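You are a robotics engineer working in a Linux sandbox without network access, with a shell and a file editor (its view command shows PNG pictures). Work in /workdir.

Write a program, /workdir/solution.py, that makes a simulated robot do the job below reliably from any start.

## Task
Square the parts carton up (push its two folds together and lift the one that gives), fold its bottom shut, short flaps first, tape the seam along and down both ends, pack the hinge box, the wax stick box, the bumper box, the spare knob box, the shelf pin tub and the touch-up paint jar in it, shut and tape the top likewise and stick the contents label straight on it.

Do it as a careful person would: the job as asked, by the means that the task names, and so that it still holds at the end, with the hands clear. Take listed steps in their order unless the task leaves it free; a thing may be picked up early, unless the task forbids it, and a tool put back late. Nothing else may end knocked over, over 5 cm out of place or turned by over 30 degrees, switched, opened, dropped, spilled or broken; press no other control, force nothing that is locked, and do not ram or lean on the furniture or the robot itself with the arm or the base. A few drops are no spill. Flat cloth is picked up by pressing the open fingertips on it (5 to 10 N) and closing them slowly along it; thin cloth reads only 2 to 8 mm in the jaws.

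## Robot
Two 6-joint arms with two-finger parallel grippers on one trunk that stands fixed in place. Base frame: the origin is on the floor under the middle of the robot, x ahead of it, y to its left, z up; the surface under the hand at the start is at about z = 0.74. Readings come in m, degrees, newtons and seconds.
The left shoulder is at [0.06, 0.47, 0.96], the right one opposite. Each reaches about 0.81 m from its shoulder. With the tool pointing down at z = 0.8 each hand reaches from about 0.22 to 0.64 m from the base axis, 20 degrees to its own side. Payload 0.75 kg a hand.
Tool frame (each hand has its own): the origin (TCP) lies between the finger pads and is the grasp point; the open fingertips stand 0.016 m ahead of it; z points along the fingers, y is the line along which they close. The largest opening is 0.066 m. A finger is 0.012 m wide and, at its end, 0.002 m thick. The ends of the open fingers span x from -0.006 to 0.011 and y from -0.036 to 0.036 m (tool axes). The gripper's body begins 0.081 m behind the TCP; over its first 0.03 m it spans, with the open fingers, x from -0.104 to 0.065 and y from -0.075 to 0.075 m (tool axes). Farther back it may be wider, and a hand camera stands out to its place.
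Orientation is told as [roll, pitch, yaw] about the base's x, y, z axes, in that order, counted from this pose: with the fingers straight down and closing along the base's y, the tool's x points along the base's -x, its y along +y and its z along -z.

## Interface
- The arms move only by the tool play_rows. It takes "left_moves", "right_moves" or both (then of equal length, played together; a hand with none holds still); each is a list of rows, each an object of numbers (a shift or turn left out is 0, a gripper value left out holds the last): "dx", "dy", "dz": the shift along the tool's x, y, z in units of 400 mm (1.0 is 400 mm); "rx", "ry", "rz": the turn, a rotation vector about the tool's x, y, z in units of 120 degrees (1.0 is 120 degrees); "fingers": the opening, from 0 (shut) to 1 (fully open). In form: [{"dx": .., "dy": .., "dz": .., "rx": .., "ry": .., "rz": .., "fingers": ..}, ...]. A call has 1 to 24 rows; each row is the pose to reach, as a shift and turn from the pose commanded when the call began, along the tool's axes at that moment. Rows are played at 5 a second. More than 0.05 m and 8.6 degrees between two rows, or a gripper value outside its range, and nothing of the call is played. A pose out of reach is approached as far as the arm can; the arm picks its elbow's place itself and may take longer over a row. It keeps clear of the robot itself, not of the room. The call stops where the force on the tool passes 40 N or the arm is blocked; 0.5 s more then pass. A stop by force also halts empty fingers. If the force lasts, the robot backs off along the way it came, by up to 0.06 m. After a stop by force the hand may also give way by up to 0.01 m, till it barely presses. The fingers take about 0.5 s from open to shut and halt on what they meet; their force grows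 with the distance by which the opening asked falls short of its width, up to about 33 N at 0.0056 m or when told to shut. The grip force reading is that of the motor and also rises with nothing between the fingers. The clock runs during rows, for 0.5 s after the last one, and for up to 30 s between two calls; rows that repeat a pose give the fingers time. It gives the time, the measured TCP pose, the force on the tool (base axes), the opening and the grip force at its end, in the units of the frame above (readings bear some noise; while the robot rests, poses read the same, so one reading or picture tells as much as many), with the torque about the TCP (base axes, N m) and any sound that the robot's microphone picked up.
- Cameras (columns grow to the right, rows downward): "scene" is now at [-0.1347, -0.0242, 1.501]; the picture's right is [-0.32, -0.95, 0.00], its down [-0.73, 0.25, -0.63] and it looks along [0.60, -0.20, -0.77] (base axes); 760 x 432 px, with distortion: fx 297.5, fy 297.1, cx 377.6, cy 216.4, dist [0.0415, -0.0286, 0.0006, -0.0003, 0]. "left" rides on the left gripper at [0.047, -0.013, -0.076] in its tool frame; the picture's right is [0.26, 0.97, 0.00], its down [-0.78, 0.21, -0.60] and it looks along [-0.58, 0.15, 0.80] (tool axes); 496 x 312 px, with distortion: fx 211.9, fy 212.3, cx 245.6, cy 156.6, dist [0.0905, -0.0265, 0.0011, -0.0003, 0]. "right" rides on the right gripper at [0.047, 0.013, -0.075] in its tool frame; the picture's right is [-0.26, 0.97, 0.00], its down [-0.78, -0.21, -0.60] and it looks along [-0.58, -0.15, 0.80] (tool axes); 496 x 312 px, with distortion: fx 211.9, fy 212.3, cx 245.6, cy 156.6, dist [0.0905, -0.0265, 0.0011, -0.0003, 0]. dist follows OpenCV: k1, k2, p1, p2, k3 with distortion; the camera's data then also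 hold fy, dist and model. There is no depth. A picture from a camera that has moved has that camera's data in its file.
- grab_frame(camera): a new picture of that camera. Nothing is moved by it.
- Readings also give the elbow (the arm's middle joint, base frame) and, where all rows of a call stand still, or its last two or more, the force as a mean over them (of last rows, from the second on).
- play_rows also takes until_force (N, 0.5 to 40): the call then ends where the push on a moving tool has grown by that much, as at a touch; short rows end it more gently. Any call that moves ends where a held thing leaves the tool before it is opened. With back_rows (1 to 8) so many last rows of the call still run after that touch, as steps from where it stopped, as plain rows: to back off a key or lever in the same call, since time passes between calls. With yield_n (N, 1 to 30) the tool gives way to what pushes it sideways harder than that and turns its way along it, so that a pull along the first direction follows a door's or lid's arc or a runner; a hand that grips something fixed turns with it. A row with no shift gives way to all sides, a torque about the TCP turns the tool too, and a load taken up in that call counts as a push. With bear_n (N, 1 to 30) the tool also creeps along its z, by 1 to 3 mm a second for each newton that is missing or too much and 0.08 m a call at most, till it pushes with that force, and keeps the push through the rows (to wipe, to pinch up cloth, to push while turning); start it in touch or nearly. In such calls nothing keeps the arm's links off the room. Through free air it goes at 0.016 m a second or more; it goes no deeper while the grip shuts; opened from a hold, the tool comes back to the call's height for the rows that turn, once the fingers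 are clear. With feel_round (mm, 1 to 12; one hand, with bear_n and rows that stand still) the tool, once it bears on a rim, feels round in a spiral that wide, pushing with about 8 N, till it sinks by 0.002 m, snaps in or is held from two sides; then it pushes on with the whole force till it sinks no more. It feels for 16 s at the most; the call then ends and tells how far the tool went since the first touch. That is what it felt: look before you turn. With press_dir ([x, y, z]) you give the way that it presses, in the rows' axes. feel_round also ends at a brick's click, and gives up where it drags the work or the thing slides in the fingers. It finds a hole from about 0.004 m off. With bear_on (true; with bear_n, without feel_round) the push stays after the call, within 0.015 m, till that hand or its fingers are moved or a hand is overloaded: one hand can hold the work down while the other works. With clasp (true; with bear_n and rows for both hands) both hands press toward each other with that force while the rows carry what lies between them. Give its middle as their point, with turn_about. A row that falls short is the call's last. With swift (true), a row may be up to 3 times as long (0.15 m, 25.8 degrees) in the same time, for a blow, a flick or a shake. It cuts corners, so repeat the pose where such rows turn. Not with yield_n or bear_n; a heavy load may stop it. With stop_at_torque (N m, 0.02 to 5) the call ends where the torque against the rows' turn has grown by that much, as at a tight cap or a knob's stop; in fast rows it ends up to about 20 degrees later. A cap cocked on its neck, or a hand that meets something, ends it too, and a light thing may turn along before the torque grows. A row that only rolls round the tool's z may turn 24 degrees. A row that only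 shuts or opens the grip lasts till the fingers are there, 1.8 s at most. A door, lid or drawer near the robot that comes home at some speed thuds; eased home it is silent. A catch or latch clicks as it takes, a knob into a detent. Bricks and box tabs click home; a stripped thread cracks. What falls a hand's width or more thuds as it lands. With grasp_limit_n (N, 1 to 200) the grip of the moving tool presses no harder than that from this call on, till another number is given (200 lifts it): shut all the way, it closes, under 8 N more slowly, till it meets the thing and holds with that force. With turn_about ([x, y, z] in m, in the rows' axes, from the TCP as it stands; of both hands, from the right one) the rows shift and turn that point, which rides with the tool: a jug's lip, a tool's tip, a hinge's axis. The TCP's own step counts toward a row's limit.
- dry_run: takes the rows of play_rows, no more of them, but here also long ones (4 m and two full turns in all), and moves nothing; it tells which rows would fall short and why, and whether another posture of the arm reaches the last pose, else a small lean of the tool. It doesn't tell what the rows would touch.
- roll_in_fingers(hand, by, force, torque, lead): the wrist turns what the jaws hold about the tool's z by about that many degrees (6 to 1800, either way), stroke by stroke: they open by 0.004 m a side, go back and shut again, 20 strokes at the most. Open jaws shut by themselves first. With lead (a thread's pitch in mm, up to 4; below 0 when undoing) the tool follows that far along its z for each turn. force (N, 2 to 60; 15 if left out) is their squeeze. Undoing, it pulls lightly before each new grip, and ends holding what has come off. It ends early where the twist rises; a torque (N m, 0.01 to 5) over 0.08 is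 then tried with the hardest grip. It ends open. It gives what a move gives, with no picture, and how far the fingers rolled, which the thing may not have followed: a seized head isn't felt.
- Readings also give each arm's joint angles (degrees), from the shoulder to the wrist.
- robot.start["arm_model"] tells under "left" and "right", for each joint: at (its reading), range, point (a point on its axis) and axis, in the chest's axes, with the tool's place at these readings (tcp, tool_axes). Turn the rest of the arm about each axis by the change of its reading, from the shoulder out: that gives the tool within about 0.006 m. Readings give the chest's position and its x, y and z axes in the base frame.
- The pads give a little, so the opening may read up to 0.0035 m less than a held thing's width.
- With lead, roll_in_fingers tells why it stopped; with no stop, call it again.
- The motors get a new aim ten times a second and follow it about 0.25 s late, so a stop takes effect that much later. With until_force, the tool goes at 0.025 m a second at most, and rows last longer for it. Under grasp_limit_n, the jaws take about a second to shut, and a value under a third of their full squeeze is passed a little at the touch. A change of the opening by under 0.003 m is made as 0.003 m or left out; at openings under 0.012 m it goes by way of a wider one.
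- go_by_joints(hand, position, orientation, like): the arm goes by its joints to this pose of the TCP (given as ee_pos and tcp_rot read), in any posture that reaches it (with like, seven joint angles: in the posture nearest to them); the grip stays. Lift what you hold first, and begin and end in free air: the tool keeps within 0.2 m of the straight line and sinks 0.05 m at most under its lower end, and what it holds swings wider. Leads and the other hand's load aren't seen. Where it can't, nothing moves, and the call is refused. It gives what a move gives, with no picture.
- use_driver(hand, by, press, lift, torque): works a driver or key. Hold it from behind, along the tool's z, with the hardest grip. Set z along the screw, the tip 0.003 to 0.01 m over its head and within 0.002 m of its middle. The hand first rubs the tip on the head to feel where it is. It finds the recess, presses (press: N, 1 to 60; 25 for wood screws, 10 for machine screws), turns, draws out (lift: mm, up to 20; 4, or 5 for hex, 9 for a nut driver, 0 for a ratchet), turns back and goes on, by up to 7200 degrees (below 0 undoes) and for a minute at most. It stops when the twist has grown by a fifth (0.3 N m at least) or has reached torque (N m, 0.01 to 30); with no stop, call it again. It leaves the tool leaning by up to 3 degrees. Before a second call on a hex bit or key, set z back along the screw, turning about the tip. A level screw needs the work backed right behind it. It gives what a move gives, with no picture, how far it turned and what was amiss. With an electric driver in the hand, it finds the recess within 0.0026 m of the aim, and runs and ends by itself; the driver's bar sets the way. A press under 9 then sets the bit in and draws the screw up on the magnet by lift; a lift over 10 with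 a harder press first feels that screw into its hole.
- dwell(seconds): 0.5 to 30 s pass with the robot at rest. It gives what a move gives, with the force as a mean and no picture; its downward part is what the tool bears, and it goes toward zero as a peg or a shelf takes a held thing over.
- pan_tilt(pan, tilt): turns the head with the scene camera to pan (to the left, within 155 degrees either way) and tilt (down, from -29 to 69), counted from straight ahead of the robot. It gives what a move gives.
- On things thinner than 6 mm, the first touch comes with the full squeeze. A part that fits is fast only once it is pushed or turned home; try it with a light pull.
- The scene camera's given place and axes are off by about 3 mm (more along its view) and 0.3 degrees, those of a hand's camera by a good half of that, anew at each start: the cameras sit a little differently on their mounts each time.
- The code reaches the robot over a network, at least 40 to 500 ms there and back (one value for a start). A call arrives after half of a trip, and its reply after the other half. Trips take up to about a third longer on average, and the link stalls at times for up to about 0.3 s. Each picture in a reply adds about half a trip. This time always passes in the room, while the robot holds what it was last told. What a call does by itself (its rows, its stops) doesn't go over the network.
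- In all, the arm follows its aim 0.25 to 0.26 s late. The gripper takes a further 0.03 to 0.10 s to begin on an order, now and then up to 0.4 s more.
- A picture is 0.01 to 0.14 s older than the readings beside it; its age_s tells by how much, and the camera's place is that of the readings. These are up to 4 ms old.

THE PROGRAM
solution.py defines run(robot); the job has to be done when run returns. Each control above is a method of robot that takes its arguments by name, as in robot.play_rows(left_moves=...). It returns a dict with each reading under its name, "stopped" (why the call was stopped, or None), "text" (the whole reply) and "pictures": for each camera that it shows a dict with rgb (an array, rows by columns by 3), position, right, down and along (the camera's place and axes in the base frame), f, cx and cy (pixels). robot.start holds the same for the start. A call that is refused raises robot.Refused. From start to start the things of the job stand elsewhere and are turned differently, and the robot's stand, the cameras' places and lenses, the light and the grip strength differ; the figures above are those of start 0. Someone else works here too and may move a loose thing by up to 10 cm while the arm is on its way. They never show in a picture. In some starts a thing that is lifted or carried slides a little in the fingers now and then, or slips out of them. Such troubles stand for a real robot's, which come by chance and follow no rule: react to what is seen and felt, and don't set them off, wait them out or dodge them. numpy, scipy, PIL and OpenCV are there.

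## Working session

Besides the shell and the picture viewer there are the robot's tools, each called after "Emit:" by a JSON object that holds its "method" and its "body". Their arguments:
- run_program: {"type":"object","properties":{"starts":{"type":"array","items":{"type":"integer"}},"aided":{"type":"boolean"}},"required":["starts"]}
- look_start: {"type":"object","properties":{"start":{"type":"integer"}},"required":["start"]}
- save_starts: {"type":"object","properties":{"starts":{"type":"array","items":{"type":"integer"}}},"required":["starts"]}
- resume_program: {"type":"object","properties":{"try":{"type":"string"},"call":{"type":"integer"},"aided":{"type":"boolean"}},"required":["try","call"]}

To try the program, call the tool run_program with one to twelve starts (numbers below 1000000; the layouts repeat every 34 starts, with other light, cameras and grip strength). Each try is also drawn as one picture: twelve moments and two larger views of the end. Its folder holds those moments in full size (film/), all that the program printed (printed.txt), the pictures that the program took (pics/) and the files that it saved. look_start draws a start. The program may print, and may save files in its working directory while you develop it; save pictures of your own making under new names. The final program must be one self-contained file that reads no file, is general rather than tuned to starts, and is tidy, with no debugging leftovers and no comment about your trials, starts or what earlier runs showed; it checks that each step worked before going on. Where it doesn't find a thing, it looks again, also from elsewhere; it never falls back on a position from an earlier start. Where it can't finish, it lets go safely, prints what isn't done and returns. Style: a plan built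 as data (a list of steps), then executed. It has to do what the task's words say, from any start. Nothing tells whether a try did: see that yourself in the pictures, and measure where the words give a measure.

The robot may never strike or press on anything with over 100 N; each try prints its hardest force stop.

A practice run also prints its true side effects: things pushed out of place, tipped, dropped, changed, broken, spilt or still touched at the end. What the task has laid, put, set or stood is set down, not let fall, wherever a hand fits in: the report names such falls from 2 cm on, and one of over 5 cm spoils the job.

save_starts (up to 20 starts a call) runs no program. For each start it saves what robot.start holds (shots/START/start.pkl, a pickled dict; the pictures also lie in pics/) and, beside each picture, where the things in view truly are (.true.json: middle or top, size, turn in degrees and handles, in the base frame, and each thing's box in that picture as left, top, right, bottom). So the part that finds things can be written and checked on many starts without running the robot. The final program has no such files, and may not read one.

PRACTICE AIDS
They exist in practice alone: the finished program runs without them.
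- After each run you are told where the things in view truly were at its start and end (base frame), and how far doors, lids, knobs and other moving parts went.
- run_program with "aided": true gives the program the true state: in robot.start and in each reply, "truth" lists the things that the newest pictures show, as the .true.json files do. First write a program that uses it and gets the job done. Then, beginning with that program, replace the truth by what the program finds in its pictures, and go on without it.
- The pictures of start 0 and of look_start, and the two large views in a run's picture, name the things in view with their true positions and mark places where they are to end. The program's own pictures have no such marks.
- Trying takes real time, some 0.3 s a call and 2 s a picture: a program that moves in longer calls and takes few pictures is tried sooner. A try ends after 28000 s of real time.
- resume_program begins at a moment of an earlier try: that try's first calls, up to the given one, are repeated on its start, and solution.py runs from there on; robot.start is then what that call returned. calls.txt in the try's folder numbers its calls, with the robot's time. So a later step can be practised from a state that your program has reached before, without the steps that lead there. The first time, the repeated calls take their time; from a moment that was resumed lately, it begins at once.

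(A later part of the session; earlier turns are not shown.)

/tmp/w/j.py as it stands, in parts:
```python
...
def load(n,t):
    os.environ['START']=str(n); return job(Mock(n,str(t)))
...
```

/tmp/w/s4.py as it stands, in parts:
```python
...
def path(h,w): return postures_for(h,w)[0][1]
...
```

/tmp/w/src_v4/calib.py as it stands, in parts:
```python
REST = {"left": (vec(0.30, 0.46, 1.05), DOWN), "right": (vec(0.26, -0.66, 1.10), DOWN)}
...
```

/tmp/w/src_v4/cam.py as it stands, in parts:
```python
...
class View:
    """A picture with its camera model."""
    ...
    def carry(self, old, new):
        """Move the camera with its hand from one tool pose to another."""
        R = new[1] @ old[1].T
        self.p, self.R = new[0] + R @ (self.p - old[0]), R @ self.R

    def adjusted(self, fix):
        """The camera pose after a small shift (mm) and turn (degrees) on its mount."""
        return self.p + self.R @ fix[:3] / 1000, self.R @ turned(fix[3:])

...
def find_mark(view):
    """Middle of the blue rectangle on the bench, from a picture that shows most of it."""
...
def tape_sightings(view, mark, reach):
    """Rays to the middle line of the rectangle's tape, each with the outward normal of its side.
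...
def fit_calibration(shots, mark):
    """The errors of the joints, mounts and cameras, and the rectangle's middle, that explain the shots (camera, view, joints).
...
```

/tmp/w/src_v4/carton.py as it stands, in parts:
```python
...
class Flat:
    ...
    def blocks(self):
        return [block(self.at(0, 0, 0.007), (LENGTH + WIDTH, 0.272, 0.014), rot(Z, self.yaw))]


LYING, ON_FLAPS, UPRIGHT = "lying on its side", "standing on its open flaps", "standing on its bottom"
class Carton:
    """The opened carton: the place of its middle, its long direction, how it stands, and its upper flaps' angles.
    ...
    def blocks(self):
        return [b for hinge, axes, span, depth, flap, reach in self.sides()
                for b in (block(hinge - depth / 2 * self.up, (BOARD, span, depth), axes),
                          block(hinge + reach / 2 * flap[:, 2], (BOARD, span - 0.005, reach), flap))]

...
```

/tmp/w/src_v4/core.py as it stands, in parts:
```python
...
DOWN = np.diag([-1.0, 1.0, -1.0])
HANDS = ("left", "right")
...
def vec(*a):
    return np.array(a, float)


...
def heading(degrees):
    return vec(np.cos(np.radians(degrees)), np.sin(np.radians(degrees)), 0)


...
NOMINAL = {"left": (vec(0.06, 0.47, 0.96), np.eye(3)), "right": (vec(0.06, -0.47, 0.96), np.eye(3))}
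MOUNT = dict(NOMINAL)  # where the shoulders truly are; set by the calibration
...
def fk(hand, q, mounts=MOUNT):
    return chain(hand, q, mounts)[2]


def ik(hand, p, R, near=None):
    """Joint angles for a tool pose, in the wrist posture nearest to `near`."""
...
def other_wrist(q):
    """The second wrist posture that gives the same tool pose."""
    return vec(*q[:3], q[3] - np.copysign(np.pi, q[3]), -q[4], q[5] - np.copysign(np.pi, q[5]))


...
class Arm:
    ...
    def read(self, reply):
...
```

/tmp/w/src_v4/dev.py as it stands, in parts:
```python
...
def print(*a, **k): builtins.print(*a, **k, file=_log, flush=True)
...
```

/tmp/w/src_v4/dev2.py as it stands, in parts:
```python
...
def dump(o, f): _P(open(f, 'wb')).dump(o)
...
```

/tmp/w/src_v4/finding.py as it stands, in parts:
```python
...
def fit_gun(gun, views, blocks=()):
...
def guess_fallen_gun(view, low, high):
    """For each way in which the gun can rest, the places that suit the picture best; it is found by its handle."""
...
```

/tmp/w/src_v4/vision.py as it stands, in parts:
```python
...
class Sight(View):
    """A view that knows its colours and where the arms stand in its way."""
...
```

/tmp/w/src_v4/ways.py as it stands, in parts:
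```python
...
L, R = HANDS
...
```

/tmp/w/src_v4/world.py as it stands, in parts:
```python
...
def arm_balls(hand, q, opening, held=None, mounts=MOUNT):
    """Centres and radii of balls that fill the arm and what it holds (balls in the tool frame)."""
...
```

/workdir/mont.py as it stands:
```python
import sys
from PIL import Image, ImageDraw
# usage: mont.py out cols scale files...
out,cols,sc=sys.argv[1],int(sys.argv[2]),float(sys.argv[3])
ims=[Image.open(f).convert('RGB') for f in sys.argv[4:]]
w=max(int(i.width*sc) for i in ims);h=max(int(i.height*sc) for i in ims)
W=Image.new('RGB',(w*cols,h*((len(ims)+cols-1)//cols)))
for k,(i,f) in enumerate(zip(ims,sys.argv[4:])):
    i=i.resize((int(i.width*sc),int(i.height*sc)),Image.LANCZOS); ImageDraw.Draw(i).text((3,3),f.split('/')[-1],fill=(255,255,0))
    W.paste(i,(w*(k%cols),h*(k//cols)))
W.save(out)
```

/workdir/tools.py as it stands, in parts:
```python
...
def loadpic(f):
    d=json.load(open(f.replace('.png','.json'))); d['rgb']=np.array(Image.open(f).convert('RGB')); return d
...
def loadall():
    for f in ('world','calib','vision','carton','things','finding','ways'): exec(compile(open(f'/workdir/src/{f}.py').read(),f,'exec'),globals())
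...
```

View /workdir/runs/116_start412/film.png

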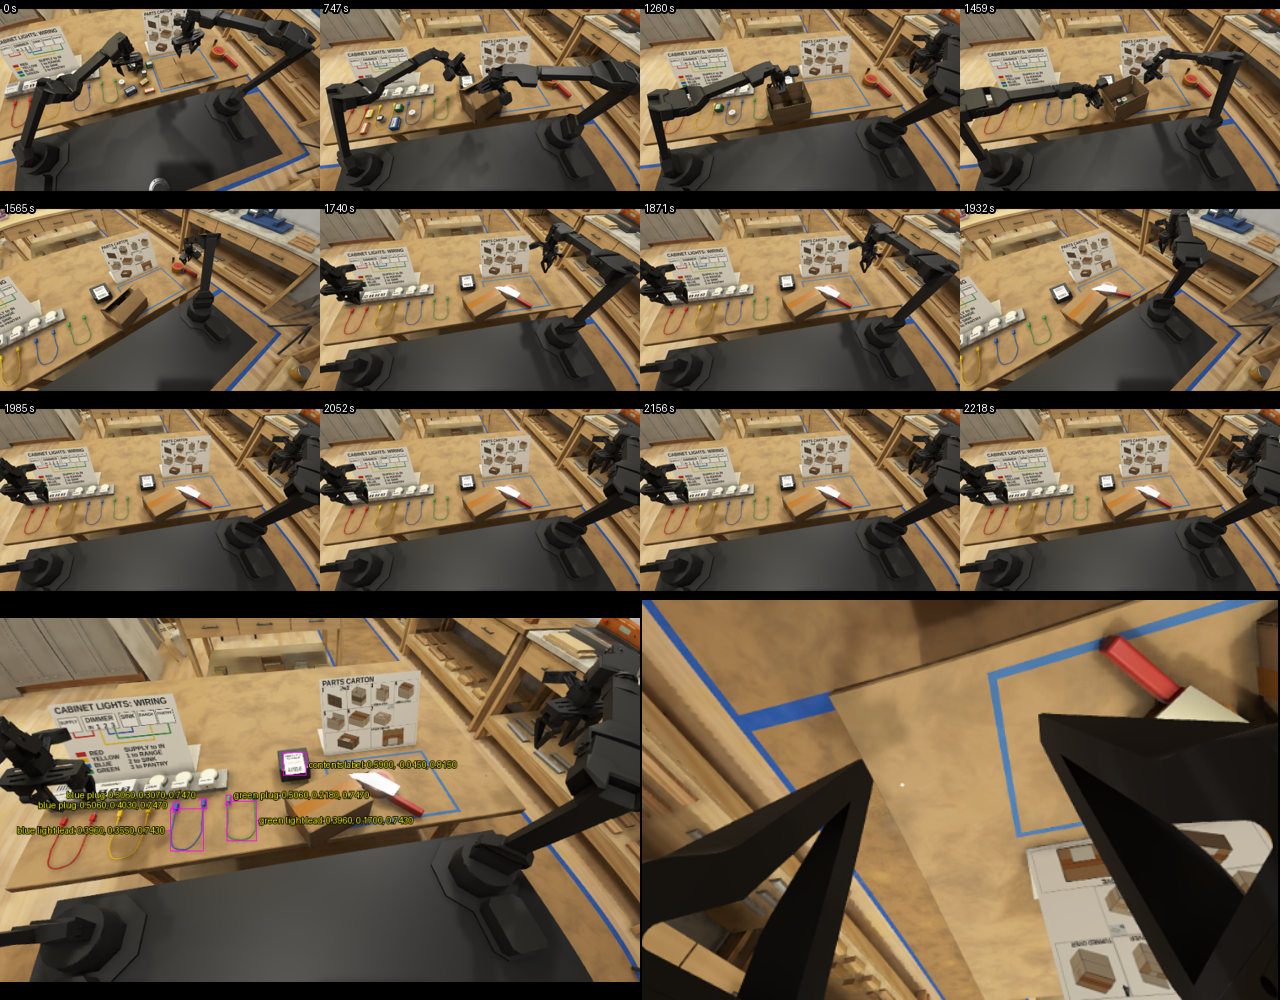

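```bash
cd /workdir && P=runs/116_start412/pics && python3 - <<'E'
import cv2
P='runs/116_start412/pics/'
a=cv2.imread(P+'915_scene.png'); cv2.imwrite('/tmp/w/a.png',cv2.resize(a[120:328,250:581],(496*2,312*2),interpolation=cv2.INTER_CUBIC))
for n in (918,921,924): cv2.imwrite(f'/tmp/w/r{n}.png',cv2.resize(cv2.imread(P+f'{n}_right.png'),None,fx=2,fy=2))
E
python3 mont.py /tmp/w/m.png 2 1 /tmp/w/a.png /tmp/w/r918.png /tmp/w/r921.png /tmp/w/r924.png; cat src/vision.py | sed -n 1,173p
```

```text
# ---------------------------------------------------------------- fitting shapes to pictures

# A tint is the least of some sums of a pixel's redness, blueness and lightness, counted from those of the bench, and one.
TINTS = {"blue": [(0, 2.0, 0, -0.4)], "green": [(-1.7, 0, 0, 0), (-1.7, -1.7, 0, 0)], "yellow": [(0, -1.8, 0, 0), (-2.7, -1.8, 0, 0)],
         "orange": [(3.3, 0, 0, -0.1)], "red": [(1.1, 1.1, 0, -0.15), (2.0, 0, 0, -0.3)], "grey": [(0, 4.5, 0, 0), (0, -4.5, 0, 3.0)],
         "dark": [(0, 4.5, -0.9, -0.3), (0, -4.5, 0, 3.0)], "bright": [(0, 4.5, 0, 0), (0, 0, 1.5, 0)],
         "white": [(0, 4.5, 0, 0), (0, -4.5, 0, 3.0), (0, 0, 1.0, 0.7)], "wood": [(4, 0, 0, 1.3), (-4, 0, 0, 1.4), (0, 4, 0, 1.6), (0, -6, 0, 1.4)]}


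class Sight(View):
    """A view that knows its colours and where the arms stand in its way."""

    def __init__(self, view, balls):
        self.__dict__.update(view.__dict__)
        self.balls, self.maps = balls, {}
        logs = np.log(cv2.GaussianBlur(self.rgb.astype(np.float32), (0, 0), 0.6) + 8)
        red, blue, light = logs[..., 0] - logs[..., 1], logs[..., 2] - logs[..., 1], logs.mean(2)
        wood = (np.abs(red - 0.24) < 0.16) & (np.abs(blue + 0.42) < 0.18) & (light > 4.4)
        usual = (0.215, -0.39, 4.95)
        self.red, self.blue, self.light = (m - (np.median(m[wood]) if wood.mean() > 0.05 else u) for m, u in zip((red, blue, light), usual))

    def balance(self, points):
        """Count the colours from those at these points, such as a carton's shaded floor."""
        pixels, self.maps = self.project(points), {}
        self.red, self.blue, self.light = (m - np.median(self.sample(m, pixels)) for m in (self.red, self.blue, self.light))

    def tint(self, name):
        """How much each pixel has of a colour, from 0 to 1."""
        if name not in self.maps:
            sums = [a * self.red + b * self.blue + c * self.light + d for a, b, c, d in TINTS[name]]
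            self.maps[name] = np.clip(np.min(sums, 0), 0, 1).astype(np.float32)
        return self.maps[name]

    def sees(self, points, blocks=()):
        """Which points lie in the picture, with neither an arm nor one of the blocks before them."""
        rays = points - self.p
        far = np.linalg.norm(rays, axis=1)
        rays = rays / far[:, None]
        centres, radii = self.balls[0] - self.p, self.balls[1] + 0.003
        along = rays @ centres.T
        hidden = ((centres ** 2).sum(1) - along ** 2 < radii ** 2) & (along > 0) & (along < far[:, None])
        seen = self.shows(self.project(points), 3) & ~hidden[:, np.linalg.norm(centres, axis=1) > radii + 0.004].any(1)
        for centre, R, half in blocks:
            ends = (np.stack([-half, half])[:, None] - (self.p - centre) @ R) / (rays @ R + 1e-12)
            enter, leave = ends.min(0).max(1), ends.max(0).min(1)
            seen &= ~((enter < leave) & (enter > 0) & (enter < far - 0.012))
        return seen


def corners(b):
    return b[0] + (np.array([(x, y, z) for x in (-1, 1) for y in (-1, 1) for z in (-1, 1)]) * b[2]) @ b[1].T


def ring(centre, radius):
    return centre + radius * np.array([heading(a) for a in range(0, 360, 20)])


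def outline(view, points, first=0):
    """The edges round a convex part, as pairs of indices counted from first."""
    hull = first + cv2.convexHull(view.project(points).astype(np.float32), returnPoints=False)[:, 0]
    return list(zip(hull, np.roll(hull, -1)))


def edge_points(view, points, edges, blocks=(), spacing=4.0):
    """Visible places along the edges: their weights on the points, their pixels and the edges' normals there."""
    pixels, rows, directions = view.project(points), [], []
    for a, b in edges:
        n = int(np.clip(np.linalg.norm(pixels[a] - pixels[b]) / spacing, 1, 24))
        weights = np.zeros((n, len(points)))
        weights[:, b] = (np.arange(n) + 0.5) / n
        weights[:, a] = 1 - weights[:, b]
        rows.append(weights)
        directions += [points[b] - points[a]] * n
    weights = np.vstack(rows)
    seen = view.sees(weights @ points, blocks)
    places = weights[seen] @ points
    at = view.project(places)
    along = view.project(places + 0.01 * np.array(directions)[seen]) - at
    return weights[seen], at, along[:, ::-1] * [1, -1] / (np.linalg.norm(along, axis=1)[:, None] + 1e-9)


def edge_strength(view, tint, at, normals, offsets):
    """How much like an edge the picture is at offsets (half a pixel apart) along the normals.

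    For a tint that is its fall toward the outside, for "line" a dark line, for "any" a step or line in the brightness."""
    wide = np.r_[offsets[0] - np.arange(4, 0, -1) / 2, offsets, offsets[-1] + np.arange(1, 5) / 2]
    across = at[:, None] + wide[:, None] * normals[:, None]
    image, along = view.tint(tint) if tint in TINTS else view.light, normals[:, None, ::-1] * [1, -1]
    profile = np.mean([view.sample(image, across + k * along) for k in ((-1, 0, 1) if tint in TINTS else (-2, -1, 0, 1, 2))], 0)
    step = profile[:, 2:-6] - profile[:, 6:-2]
    if tint in TINTS:
        return np.maximum(step, 0)
    line = (profile[:, :-8] + profile[:, 8:]) / 2 - profile[:, 4:-4]
    return 4 * np.tanh((np.hypot(step, line) if tint == "any" else 1.5 * np.maximum(line, 0)) / 0.6)


def fit_shape(shape, edges, x, spread, views, reaches, blocks=lambda x: ()):
    """Parameters near x for which the points shape(x) fit the pictures, and the share of their edges that is found there.

    edges(view, points) gives pairs of a tint and its edges; reaches are the ever shorter distances searched, in metres."""
    x, first = np.array(x, float), np.array(x, float)

    def misfit(x, found):
        points = shape(x)
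        return np.concatenate([((view.project(weights @ points) - at) * normals).sum(1) for view, weights, at, normals in found] + [np.zeros(0)])

    for reach in reaches:
        points, found, looked = shape(x), [], 0
        for view in views:
            span = np.ceil(2 * max(1.5, reach * view.f[0] / np.linalg.norm(points.mean(0) - view.p))) / 2
            offsets = np.arange(-span, span + 0.1, 0.5)
            for tint, pairs in edges(view, points):
                weights, at, normals = edge_points(view, points, pairs, blocks(x))
                looked += len(at)
                if len(at):
                    strength = edge_strength(view, tint, at, normals, offsets)
                    best = (strength * np.exp(-0.7 * (offsets / span) ** 2)).argmax(1)
                    near = strength ** 4 * (np.abs(offsets - offsets[best, None]) < 1.6)
                    good = strength[np.arange(len(at)), best] > 0.17
                    shift = (near @ offsets) / (near.sum(1) + 1e-12)
                    found.append((view, weights[good], (at + shift[:, None] * normals)[good], normals[good]))
        for _ in range(4):
            off = misfit(x, found)
            slopes = np.column_stack([(misfit(x + 0.02 * step, found) - off) / 0.02 for step in np.diag(spread)])
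            weighted = slopes.T / (1 + (off / max(0.7, span / 4)) ** 2)
            x -= spread * np.linalg.solve(weighted @ slopes + np.eye(len(x)), weighted @ off + (x - first) / spread)
    return x, float((np.abs(misfit(x, found)) < 1.3).sum() / max(looked, 12))


def best_fit(fits):
    return max(fits, key=lambda fit: fit[1])


def in_and_around(view, points):
    """Pixels within the outline of the points, and in a band round it."""
    hull = cv2.convexHull(view.project(points).astype(np.float32))[:, 0]
    middle, rim = hull.mean(0), np.vstack([hull + k * (np.roll(hull, 1, 0) - hull) for k in (0, 0.33, 0.67)])
    return [middle + np.array(k)[:, None, None] * (rim - middle) for k in ((0.3, 0.55, 0.7, 0.82), (1.3, 1.5))]


def contrast(top, step, plus, minus, yaw):
    """For each place in a top view: how much higher that is at the points plus than at the points minus, turned by yaw."""
    points = np.vstack([plus, minus])
    weights = np.r_[np.full(len(plus), 1 / len(plus)), np.full(len(minus), -1 / len(minus))]
    half = int(np.linalg.norm(points[:, :2], axis=1).max() / step) + 2
    template = np.zeros((2 * half + 1,) * 2, np.float32)
    np.add.at(template, tuple(np.round((points @ rot(Z, yaw).T)[:, :2] / step).astype(int).T + half), weights)
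    return cv2.filter2D(top, -1, template, borderType=cv2.BORDER_CONSTANT)


def match(top, xs, ys, plus, minus, yaws):
    """Place and yaw at which a top view has the most contrast, and that contrast."""
    scores = np.array([contrast(top, xs[1] - xs[0], plus, minus, yaw) for yaw in yaws])
    k, i, j = np.unravel_index(scores.argmax(), scores.shape)
    return vec(xs[i], ys[j], yaws[k]), float(scores.max())


def grid(low, high, step):
    return np.arange(low[0], high[0], step), np.arange(low[1], high[1], step)


def border(size, count=16):
    """Points round a level rectangle."""
    ends = corners(block(np.zeros(3), (*size, 0)))[[0, 2, 6, 4]]
    return np.vstack([np.linspace(a, b, count, endpoint=False) for a, b in zip(ends, np.roll(ends, 1, 0))])


def peaks(image, count, apart):
    """Indices of the highest places of an image."""
    rows, columns = np.nonzero((image == ndimage.maximum_filter(image, apart)) & (image > 0.08))
    return sorted(zip(rows, columns), key=lambda at: -image[at])[:count]
```

View /tmp/w/m.png

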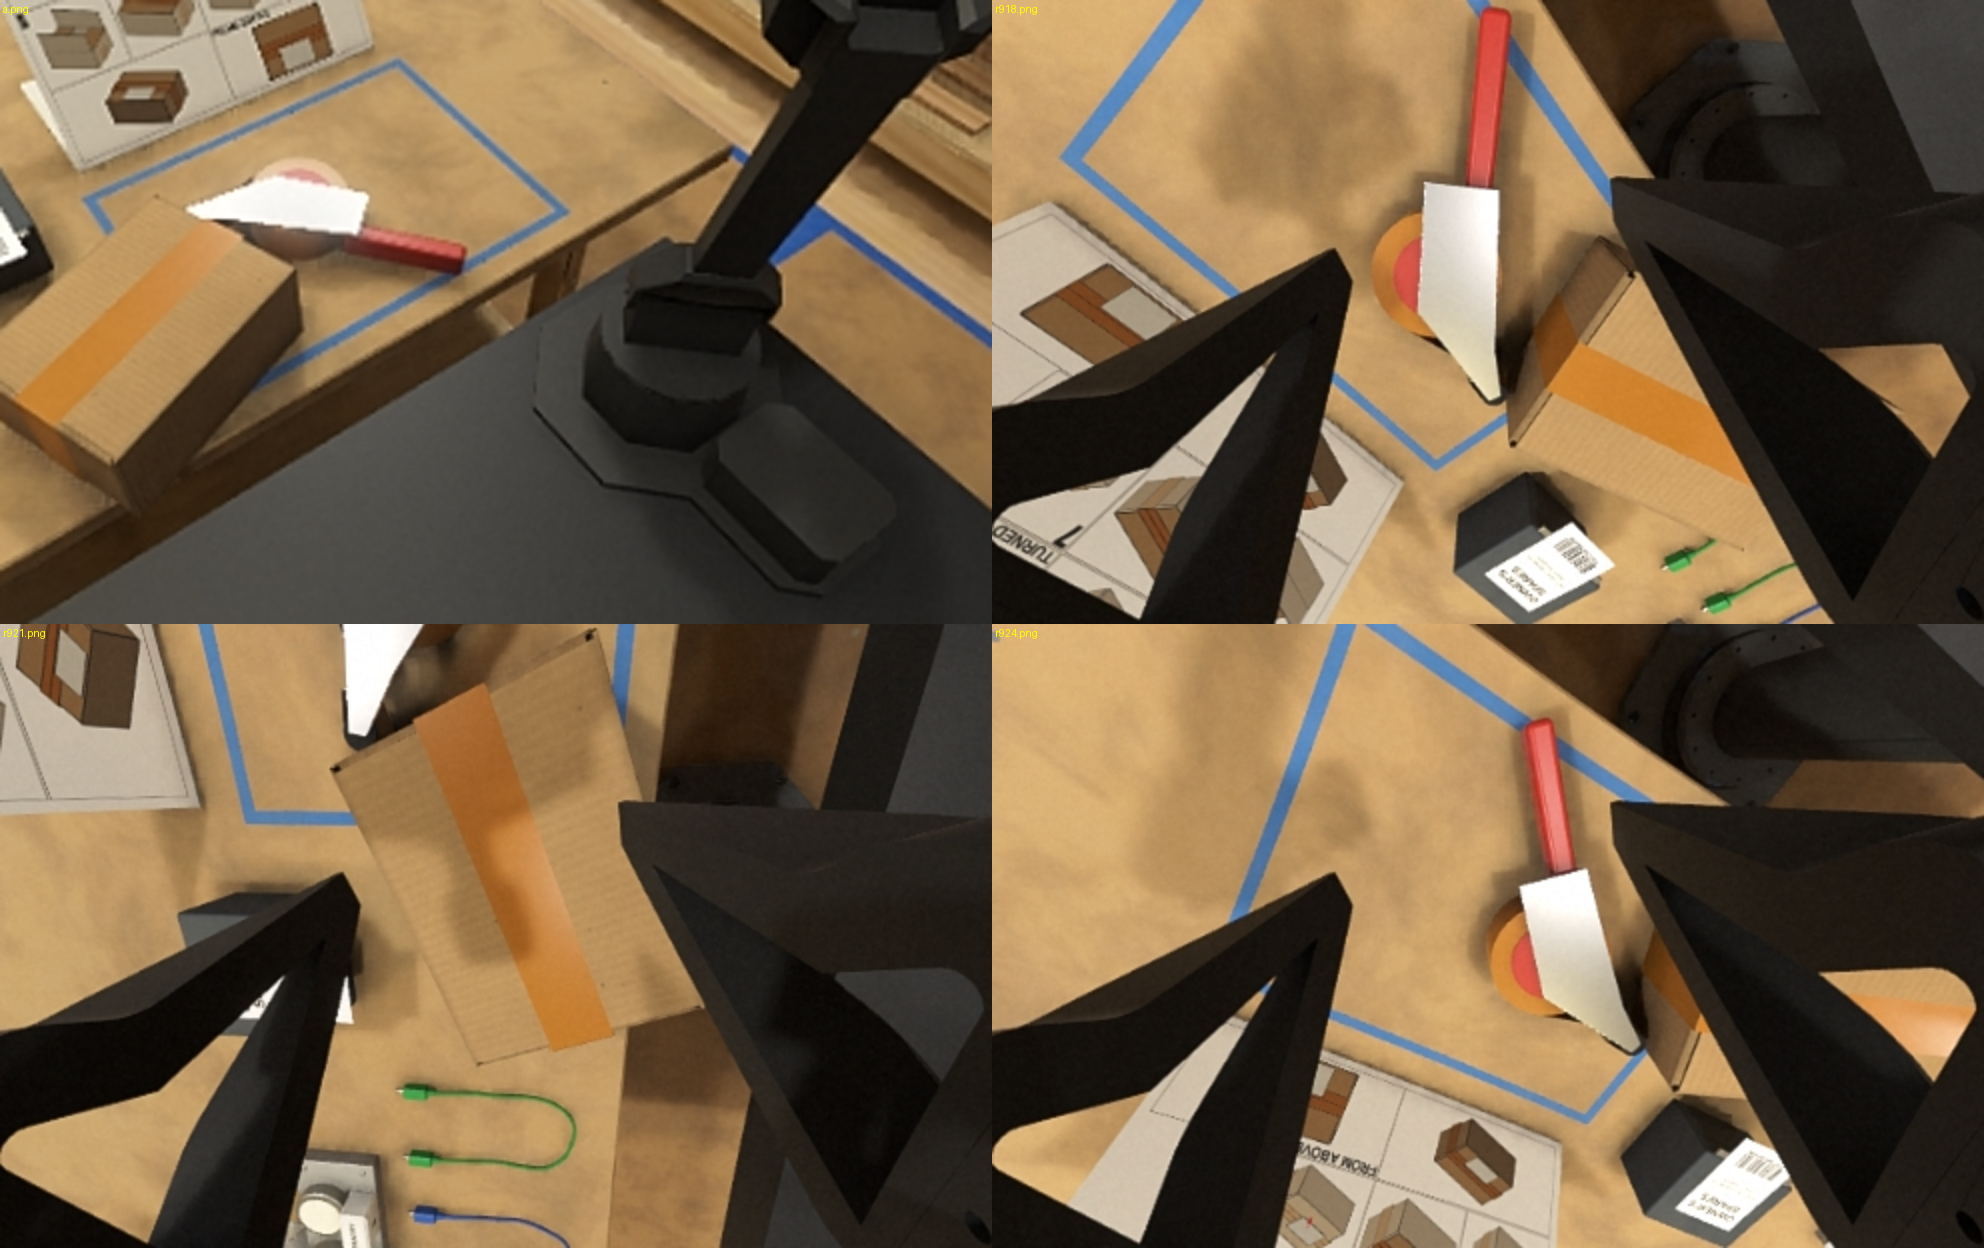

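```bash
cd /workdir && cat src/cam.py src/calib.py; cat tools.py | head -70; grep -l "fallen \[(180" runs/*/log.txt
```

```text
# ---------------------------------------------------------------- cameras

class View:
    """A picture with its camera model."""

    def __init__(self, picture):
        self.rgb = np.ascontiguousarray(picture["rgb"])
        self.height, self.width = self.rgb.shape[:2]
        self.p = np.array(picture["position"], float)
        u, _, vt = np.linalg.svd(np.column_stack([picture["right"], picture["down"], picture["along"]]))
        self.R = u @ vt
        self.f = vec(picture["f"], picture.get("fy", picture["f"]))
        self.centre = vec(picture["cx"], picture["cy"])
        self.dist = np.array(picture.get("dist", np.zeros(5)), float)

    def carry(self, old, new):
        """Move the camera with its hand from one tool pose to another."""
        R = new[1] @ old[1].T
        self.p, self.R = new[0] + R @ (self.p - old[0]), R @ self.R

    def adjusted(self, fix):
        """The camera pose after a small shift (mm) and turn (degrees) on its mount."""
        return self.p + self.R @ fix[:3] / 1000, self.R @ turned(fix[3:])

    def _distort(self, x, y):
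        k1, k2, p1, p2, k3 = self.dist
        r = np.minimum(x * x + y * y, 2.6)
        g = 1 + r * (k1 + r * (k2 + r * k3))
        return np.stack([x * g + 2 * p1 * x * y + p2 * (r + 2 * x * x),
                         y * g + p1 * (r + 2 * y * y) + 2 * p2 * x * y], -1)

    def project(self, points):
        c = (np.asarray(points, float) - self.p) @ self.R
        depth = np.maximum(c[..., 2], 1e-3)
        x, y = np.clip(c[..., 0] / depth, -4, 4), np.clip(c[..., 1] / depth, -4, 4)
        return np.where(c[..., 2:] > 0.01, self._distort(x, y) * self.f + self.centre, -1000.0)

    def local_rays(self, pixels):
        wanted = (np.asarray(pixels, float) - self.centre) / self.f
        n = wanted.copy()
        for _ in range(10):
            n = n + wanted - self._distort(n[..., 0], n[..., 1])
        return np.concatenate([n, np.ones_like(n[..., :1])], -1)

    def shows(self, pixels, margin=2):
        return np.all((pixels > margin) & (pixels < vec(self.width, self.height) - 1 - margin), -1)

    def sample(self, image, pixels):
        shape = pixels.shape[:-1]
        grid = np.clip(pixels, -10, 3000).astype(np.float32).reshape(shape[0], -1, 2)
        return cv2.remap(image, grid[..., 0], grid[..., 1], cv2.INTER_LINEAR).reshape(shape + image.shape[2:])

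    def top_view(self, image, xs, ys, z=TABLE):
        """The image laid on a level plane; rows follow xs, columns ys."""
        x, y = np.meshgrid(xs, ys, indexing="ij")
        return self.sample(image, self.project(np.stack([x, y, np.full_like(x, z)], -1)))


# ---------------------------------------------------------------- calibration on the taped rectangle

MARK = vec(0.328, 0.438)


def blueness(view):
    rgb = view.rgb.astype(np.float32) + 6
    return cv2.GaussianBlur(np.log(rgb[..., 2] / rgb[..., 0]), (0, 0), 0.6)


def find_mark(view):
    """Middle of the blue rectangle on the bench, from a picture that shows most of it."""
    xs, ys = np.arange(0.0, 0.95, 0.003), np.arange(-0.9, 0.25, 0.003)
    top = view.top_view(blueness(view), xs, ys)
    half = np.round(MARK / 0.006).astype(int)
    template = np.zeros(2 * half + 1, np.float32)
    template[[0, -1], :] = template[:, [0, -1]] = 1
    ridges = [np.clip(np.minimum(top - np.roll(top, 6, axis), top - np.roll(top, -6, axis)), 0, 0.8) for axis in (0, 1)]
    score = cv2.filter2D(np.maximum(*ridges), -1, template / template.sum())
    i, j = np.unravel_index(score.argmax(), score.shape)
    if score[i, j] < 0.15:
        raise Trouble("the marked work place is not in view")
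    return vec(xs[i], ys[j])


def tape_sightings(view, mark, reach):
    """Rays to the middle line of the rectangle's tape, each with the outward normal of its side.

    The near side lies by the bench's edge, where a wide search would find the lines on the floor."""
    across = np.arange(-reach - 0.014, reach + 0.014, 0.0005)
    blue, bright = blueness(view), view.rgb.astype(np.float32).sum(2)
    rays, normals = [], []
    for normal, along in [(X, Y), (Y, X), (-Y, X)] + [(-X, Y)] * (reach < 0.02):
        middle = np.r_[mark, TABLE] + normal * np.r_[MARK / 2, 0]
        points = middle + np.linspace(-0.46, 0.46, 26)[:, None] * along * np.r_[MARK, 0]
        pixels = view.project(points[:, None] + across[:, None] * normal)
        for point, b, light, seen in zip(points, view.sample(blue, pixels), view.sample(bright, pixels), view.shows(pixels)):
            if seen.sum() < 44:
                continue
            peak = np.argmax(np.where(seen & (light > 150), b, -9))
            base = np.percentile(b[seen], 25)
            level = (b[peak] + base) / 2
            low = high = peak
            while low > 0 and b[low] > level:
                low -= 1
            while high < len(b) - 1 and b[high] > level:
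                high += 1
            if b[peak] - base < 0.7 or low < 6 or high > len(b) - 7 or not seen[[low - 6, high + 6]].all():
                continue
            if max(b[low - 6], b[high + 6]) > base + 0.4:
                continue
            start = across[low] + 0.0005 * (level - b[low]) / (b[low + 1] - b[low])
            end = across[high] - 0.0005 * (level - b[high]) / (b[high - 1] - b[high])
            if 0.008 < end - start < 0.018:
                rays.append(view.local_rays(view.project(point + normal * (start + end) / 2)))
                normals.append(normal[:2])
    return np.reshape(rays, (-1, 3)), np.reshape(normals, (-1, 2))


def tape_misfit(view, mark, rays, normals):
    """Distances in pixels between the sightings and the rectangle."""
    d = rays @ view.R.T
    t = (TABLE - view.p[2]) / d[:, 2]
    off = ((view.p[:2] + d[:, :2] * t[:, None] - mark) * normals).sum(1) - np.abs(normals) @ MARK / 2
    return off / t * view.f[0] / np.hypot(1, (d[:, :2] * normals).sum(1) / d[:, 2])


def fit_calibration(shots, mark):
    """The errors of the joints, mounts and cameras, and the rectangle's middle, that explain the shots (camera, view, joints).

    Each camera has 17 numbers: its shift (mm) and turn, its arm's joint offsets and the shift (mm) and tilt of the arm's mount."""
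    cameras = HANDS + ("scene",)
    arm_spread = [1.0, 1.0, 3.5, 0.15, 0.15, 0.15, 1.0, 0.4, 0.5, 3.0, 2.0, 3.0, 5.0, 3.0, 2.0, 0.3, 0.3]
    spread = np.r_[arm_spread, arm_spread, 1.5, 1.5, 5.0, 0.3, 0.3, 0.3, 30, 30]
    given = [(view.p, view.R) for _, view, _ in shots]

    def errors(x):
        part = {camera: x[17 * k:][:17] for k, camera in enumerate(cameras)}
        return {"camera": {camera: part[camera][:6] for camera in cameras},
                "offset": {hand: np.radians(part[hand][6:12]) for hand in HANDS},
                "mount": {hand: (NOMINAL[hand][0] + part[hand][12:15] / 1000, turned(np.r_[part[hand][15:], 0])) for hand in HANDS},
                "mark": mark + x[-2:] / 1000}

    def placed_views(fit):
        for (camera, view, q), pose in zip(shots, given):
            view.p, view.R = pose
            if camera in HANDS:
                view.carry(fk(camera, q, NOMINAL), fk(camera, q + fit["offset"][camera], fit["mount"]))
            view.p, view.R = view.adjusted(fit["camera"][camera])
            yield view

    def misfit(x, seen):
        fit = errors(x)
        return np.concatenate([tape_misfit(view, fit["mark"], *sightings) for view, sightings in zip(placed_views(fit), seen)]
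                              + [0.4 * x / spread])

    def loss(z):
        """Sightings may be wrong; the errors keep to their spread."""
        k = 1 / (1 + z)
        return np.where(np.arange(len(z)) < len(z) - len(spread), [np.log1p(z), k, -k * k], [z, 0 * z + 1, 0 * z])

    x = np.zeros(len(spread))
    for reach, scale in ((0.06, 6.0), (0.03, 2.0), (0.012, 0.6), (0.008, 0.4)):
        seen = [tape_sightings(view, errors(x)["mark"], reach) for view in placed_views(errors(x))]
        x = least_squares(misfit, x, args=(seen,), loss=loss, f_scale=scale, x_scale=spread, max_nfev=25).x
    good = np.split(np.abs(misfit(x, seen)[:-len(x)]) < 0.6, np.cumsum([len(rays) for rays, _ in seen])[:-1])
    for (_, view, _), pose in zip(shots, given):
        view.p, view.R = pose
    return errors(x), {camera: sum(g.sum() > 12 for g, shot in zip(good, shots) if shot[0] == camera) for camera in cameras}


REST = {"left": (vec(0.30, 0.46, 1.05), DOWN), "right": (vec(0.26, -0.66, 1.10), DOWN)}
CALIBRATION_POSES = {
    "left": [((0.51, 0.0, 0.95), (-40, 50, 80)), ((0.28, -0.09, 0.95), (-50, 60, 90)), ((0.32, 0.09, 0.95), (-180, 70, -90)),
             ((0.29, -0.12, 0.95), (-10, 20, 110)), ((0.36, -0.05, 0.98), (-130, 20, -110)),
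             ((0.33, -0.03, 0.97), (-80, 40, -110)), ((0.28, -0.11, 0.96), (-100, 70, -110))],
    "right": [((0.27, -0.59, 0.96), (130, 70, 40)), ((0.49, -0.56, 0.96), (90, 40, 30)), ((0.28, -0.26, 0.96), (170, 80, 110)),
              ((0.29, -0.57, 1.03), (60, 40, 110)), ((0.29, -0.44, 1.0), (-50, 40, -100)),
              ((0.51, -0.16, 0.96), (-20, 90, 60)), ((0.46, -0.28, 0.97), (110, 40, -120))]}
import pickle,json,glob,sys,os
from PIL import Image
for _f in ('core','cam'): exec(open(f'/workdir/src/{_f}.py').read())
def loadpic(f):
    d=json.load(open(f.replace('.png','.json'))); d['rgb']=np.array(Image.open(f).convert('RGB')); return d
def truth0(s): return {t['name']:t for c in('left','right','scene') for t in json.load(open(f'/workdir/shots/{s}/pics/000_{c}.true.json'))['things']}
def save(im,f='/tmp/a.png'): Image.fromarray(np.ascontiguousarray(im)).save(f)
def lastrun(k=1): return sorted(glob.glob('/workdir/runs/*/'))[-k]
np.set_printoptions(precision=4,suppress=True,linewidth=170)
def joints_of(h,r): return np.radians(np.delete(r[h+'_joint angles'],2))*([-1,1,1,-1,1,-1] if h=='left' else 1)
def loadview(f):
    v=View.__new__(View); v.__dict__.update(pickle.load(open(f,'rb'))); return v
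class Plot:
    C=dict(b=(0,0,255),orange=(255,110,0),y=(210,190,0),g=(0,160,0),c=(0,200,220),k=(0,0,0),brown=(190,140,140),r=(255,0,0))
    def __init__(s,x,y,w=520,h=400,step=.5):
        s.x,s.y,s.w,s.h=x,y,w,h; s.im=np.full((h,w,3),255,np.uint8)
        for v in np.arange(np.ceil(x[0]/step)*step,x[1],step): u=int(s.px(v,0)[0]); s.im[:,u]=220; cv2.putText(s.im,f'{v:g}',(u,h-4),0,.4,(0,0,0))
        for v in np.arange(np.ceil(y[0]/step)*step,y[1],step): u=min(h-1,int(s.px(0,v)[1])); s.im[u]=220; cv2.putText(s.im,f'{v:g}',(2,u),0,.4,(0,0,0))
    def px(s,a,b): return (a-s.x[0])/(s.x[1]-s.x[0])*s.w,(s.y[1]-b)/(s.y[1]-s.y[0])*s.h
    def plot(s,a,b,_=None,c='k',ms=1):
        for u,v in zip(*s.px(np.array(a),np.array(b))): cv2.circle(s.im,(int(u),int(v)),ms-1,s.C[c],-1)
def loadall():
    for f in ('world','calib','vision','carton','things','finding','ways'): exec(compile(open(f'/workdir/src/{f}.py').read(),f,'exec'),globals())
def mkview(d): v=View.__new__(View); v.__dict__.update(d); return v
def draw(im,v,P,edges,c=(255,0,255),k=1):
    for a,b in edges:
        px=v.project(np.linspace(P[a],P[b],8))
        if (px>-500).all(): cv2.polylines(im,[(((px+.5)*k-.5)*16).astype(np.int32)],False,c,1,cv2.LINE_AA,4)
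NOB=(np.array([[0,0,5.]]),np.array([.01]))
def calviews(s):
    S,mark=pickle.load(open(f'/workdir/runs/073_start{s}/shots.pkl','rb')); f=pickle.load(open(f'/workdir/cache/cal{s}.pkl','rb')); MOUNT.update(f['mount']); out=[]
    for cam,d,q in S:
        v=mkview(d)
        if q is not None: v.carry(fk(cam,q,NOMINAL),fk(cam,q+f['offset'][cam])); q=q+f['offset'][cam]
        v.p,v.R=v.adjusted(f['camera'][cam]); out.append(Sight(v,NOB if q is None else arm_balls(cam,q,.066)))
    return out
def shotview(s):
    r=pickle.load(open(f'/workdir/shots/{s}/start.pkl','rb')); B=[arm_balls(h,joints_of(h,r),.066) for h in HANDS]
    return Sight(View(r['pictures']['scene']),[np.concatenate(p) for p in zip(*B)])
def sub(f,*pairs):
    f='/workdir/src/'+f+'.py'; s=open(f).read()
    for a,b in pairs:
        assert s.count(a)==1,(f,a,s.count(a)); s=s.replace(a,b)
    open(f,'w').write(s)
def cut(f,a,b,new):
    f='/workdir/src/'+f+'.py'; s=open(f).read(); i=s.index(a); j=s.index(b,i+1) if b else len(s); open(f,'w').write(s[:i]+new+s[j:])
#END
def surveyviews(s):
    old=pickle.load(open(f'/workdir/runs/073_start{s}/fit.pkl','rb')); f=pickle.load(open(f'/workdir/cache/cal{s}.pkl','rb')); MOUNT.update(f['mount']); out=[]
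    B=[arm_balls(h,ik(h,*REST[h]),.066) for h in HANDS]; B=[np.concatenate(p) for p in zip(*B)]
    for cam,d,q,T in pickle.load(open(f'/workdir/runs/073_start{s}/views.pkl','rb'))[:3]:
        v=mkview(d); fx=old['fix'][cam]; v.R=v.R@turned(fx[3:]).T; v.p=v.p-v.R@fx[:3]/1000; v.p,v.R=v.adjusted(f['camera'][cam]); out.append(Sight(v,B))
    return out,f
runs/095_start139/log.txt
```

Emit:
{"method": "save_starts", "body": {"starts": [412]}}

```text
shots/412: start.pkl, pics/000_scene.true.json, pics/000_right.true.json, pics/000_left.true.json
```

```bash
cd /workdir && grep -n "fallen" runs/09*/log.txt runs/10*/log.txt runs/08[789]*/log.txt | cut -c1-230 | grep -v "fallen \[(0, 0" | head -20; cat > /tmp/w/g412.py <<'E'
import os; os.chdir('/workdir'); exec(open('tools.py').read().split('#END')[0]); loadall()
def rebuild(run,start):
    r=pickle.load(open(f'shots/{start}/start.pkl','rb')); mount={}
    for h in HANDS:
        p=np.array(r[h+'_ee_pos']); Rr=Rotation.from_euler('xyz',r[h+'_tcp_rot'],degrees=True).as_matrix()@DOWN; v=View(r['pictures'][h]); mount[h]=(Rr.T@(v.p-p),Rr.T@v.R)
    files=sorted(glob.glob(f'runs/{run}/pics/*.png'),key=lambda f:int(os.path.basename(f).split('_')[0]))
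    def raw(f,near=None):
        cam=f.split('_')[-1][:-4]; v=View(loadpic(f)); q=None
        if cam in HANDS:
            Rt=v.R@mount[cam][1].T; MOUNT.update(NOMINAL); q=ik(cam,v.p-Rt@mount[cam][0],Rt)
        return cam,v,q
    shots=[raw(f) for f in files[3:20]]
    cache=f'/tmp/w/cal_{run}.pkl'
    if not os.path.exists(cache): pickle.dump(fit_calibration(shots,find_mark(shots[2][1])),open(cache,'wb'))
    fit,support=pickle.load(open(cache,'rb')); print(support,fit['mark'])
    def sight(f,other=False):
        cam,v,q=raw(f); MOUNT.update(fit['mount'])
        if q is not None:
            q=other_wrist(q) if other else q
            v.carry(fk(cam,q,NOMINAL),fk(cam,q+fit['offset'][cam])); B=arm_balls(cam,q+fit['offset'][cam],.066)
        else: B=arm_balls('right',ik('right',*REST['right']),.066)
        v.p,v.R=v.adjusted(fit['camera'][cam]); return Sight(v,B)
    def best(f):
        S=[sight(f,o) for o in ((False,True) if 'scene' not in f else (False,))]
        return max(S,key=lambda s:len(tape_sightings(s,fit['mark'],0.008)[0]))
    return fit,best
if __name__=='__main__':
    fit,best=rebuild('116_start412',412); P='runs/116_start412/pics/'
    K=Carton(vec(.461,-.104,0)-.085*heading(22),-68,UPRIGHT,(90,90))
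    V={n:best(P+n+'.png') for n in ('915_scene','918_right','921_right','924_right')}
    pickle.dump(({n:v.__dict__ for n,v in V.items()},fit),open('/tmp/w/v412.pkl','wb'))
    region=((0.15,fit['mark'][1]-0.55),(0.8,0.15))
    for second in (None,'918_right','921_right','924_right'):
        views=[V['915_scene']]+([V[second]] if second else [])
        fits=[fit_gun(g,views,K.blocks()) for v in views for g in guess_fallen_gun(v,*region)]
        print(second,[(g.roll,g.spin,round(g.yaw),g.handle.round(3).tolist(),round(s,2)) for g,s in sorted(fits,key=lambda f:-f[1])[:5]])
E
python3 /tmp/w/g412.py
```

```text
runs/090_start69/log.txt:243:  fallen 0.97 [(0, 5, 1.0), (0, 5, 0.98), (0, 5, 0.98), (0, -174, 0.77), (0, -173, 0.75), (0, -173, 0.75)]
runs/090_start69/log.txt:457:  fallen 0.95 [(0, 4, 1.0), (0, 4, 1.0), (0, 4, 1.0), (-90, 21, 0.79), (0, -175, 0.77), (0, -175, 0.77)]
runs/090_start71/log.txt:213:  fallen 0.96 [(0, 8, 0.97), (0, 8, 0.97), (0, 9, 0.8), (-90, 27, 0.72), (-90, 26, 0.7), (90, 15, 0.57)]
runs/090_start71/log.txt:427:  fallen 0.94 [(0, 7, 0.97), (0, 7, 0.97), (0, 7, 0.97), (90, 15, 0.61), (180, 10, 0.55), (180, 9, 0.55)]
runs/090_start73/log.txt:258:  fallen 0.95 [(0, -1, 0.97), (0, -1, 0.97), (0, -1, 0.95), (180, 1, 0.57), (0, -179, 0.55), (0, -179, 0.55)]
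runs/090_start73/log.txt:484:  fallen 0.96 [(0, -1, 0.97), (0, -1, 0.97), (0, -1, 0.97), (0, -179, 0.55), (0, -180, 0.55), (0, -180, 0.55)]
runs/090_start74/log.txt:294:  fallen 0.97 [(0, 0, 1.0), (0, 0, 0.97), (0, 0, 0.97), (90, 8, 0.57), (90, 8, 0.57), (0, -178, 0.55)]
runs/090_start74/log.txt:503:  fallen 0.95 [(0, -1, 0.97), (0, -1, 0.97), (0, -1, 0.97), (90, 8, 0.57), (0, -179, 0.55), (0, -179, 0.55)]
runs/090_start75/log.txt:212:  fallen 0.93 [(0, -3, 0.97), (0, -3, 0.97), (0, -3, 0.97), (180, 179, 0.59), (180, 179, 0.59), (-90, 8, 0.57)]
runs/090_start75/log.txt:422:  fallen 0.92 [(0, -3, 1.0), (0, -3, 1.0), (0, -3, 1.0), (180, 179, 0.61), (180, 179, 0.61), (-90, 12, 0.61)]
runs/090_start79/log.txt:214:  fallen 0.91 [(0, -7, 0.97), (0, -7, 0.97), (0, -7, 0.97), (180, 175, 0.6), (-90, 4, 0.58), (180, 175, 0.58)]
runs/090_start79/log.txt:428:  fallen 0.94 [(0, -7, 1.0), (0, -7, 1.0), (0, -7, 1.0), (-90, 3, 0.62), (180, 175, 0.58), (180, 175, 0.58)]
runs/090_start80/log.txt:214:  fallen 0.98 [(0, 15, 1.0), (0, 15, 1.0), (0, 15, 1.0), (-90, 35, 0.85), (0, -164, 0.69), (0, -164, 0.68)]
runs/090_start80/log.txt:444:  fallen 0.98 [(0, 14, 0.98), (0, 14, 0.98), (0, 14, 0.98), (-90, 35, 0.92), (0, -165, 0.69), (0, -165, 0.66)]
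runs/090_start82/log.txt:215:  fallen 0.94 [(0, 11, 0.97), (0, 11, 0.97), (0, 11, 0.97), (-90, 27, 0.72), (180, 13, 0.57), (90, 17, 0.57)]
runs/090_start82/log.txt:433:  fallen 0.97 [(0, 10, 0.97), (0, 10, 0.97), (0, 10, 0.97), (-90, 30, 0.8), (-90, 26, 0.63), (90, 19, 0.61)]
runs/090_start86/log.txt:227:  fallen 0.96 [(0, 0, 0.97), (0, 0, 0.97), (0, 0, 0.97), (0, -179, 0.68), (0, -179, 0.68), (0, -179, 0.68)]
runs/090_start86/log.txt:440:  fallen 0.97 [(0, 2, 0.97), (0, 2, 0.97), (0, 2, 0.97), (-90, 22, 0.77), (0, -177, 0.74), (0, -177, 0.71)]
runs/090_start87/log.txt:212:  fallen 0.88 [(0, -11, 1.0), (0, -11, 1.0), (0, -11, 1.0), (-90, -1, 0.6), (-90, -2, 0.58), (-90, -4, 0.54)]
runs/090_start87/log.txt:425:  fallen 0.88 [(0, -13, 1.0), (0, -13, 1.0), (0, -13, 1.0), (-90, -2, 0.6), (0, 168, 0.55), (180, 170, 0.55)]
{'left': np.int64(7), 'right': np.int64(7), 'scene': np.int64(3)} [ 0.4778 -0.3961]
None [(180, 0, 42, [0.348, -0.422, 0.769], 0.52), (90, 7, -143, [0.352, -0.429, 0.76], 0.49), (90, 7, -148, [0.361, -0.421, 0.76], 0.48), (-90, -21, -156, [0.353, -0.413, 0.773], 0.48), (180, 0, -139, [0.358, -0.413, 0.769], 0.48)]
918_right [(0, 0, -136, [0.351, -0.426, 0.769], 0.44), (90, 7, -138, [0.349, -0.421, 0.76], 0.44), (180, 0, -136, [0.351, -0.426, 0.769], 0.44), (0, 0, -136, [0.351, -0.426, 0.769], 0.43), (0, 0, -136, [0.351, -0.426, 0.769], 0.43)]
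921_right [(-90, 47, -11, [0.245, -0.357, 0.906], 0.5), (90, 7, -143, [0.352, -0.429, 0.76], 0.49), (180, 0, 43, [0.349, -0.421, 0.769], 0.48), (90, 7, -148, [0.362, -0.42, 0.76], 0.48), (90, 7, -148, [0.361, -0.421, 0.76], 0.48)]
924_right [(0, 0, 44, [0.351, -0.428, 0.769], 0.54), (180, 0, 44, [0.352, -0.427, 0.769], 0.53), (180, 0, 44, [0.353, -0.426, 0.769], 0.5), (0, 0, -136, [0.362, -0.418, 0.769], 0.5), (0, 0, -136, [0.362, -0.418, 0.769], 0.47)]
```

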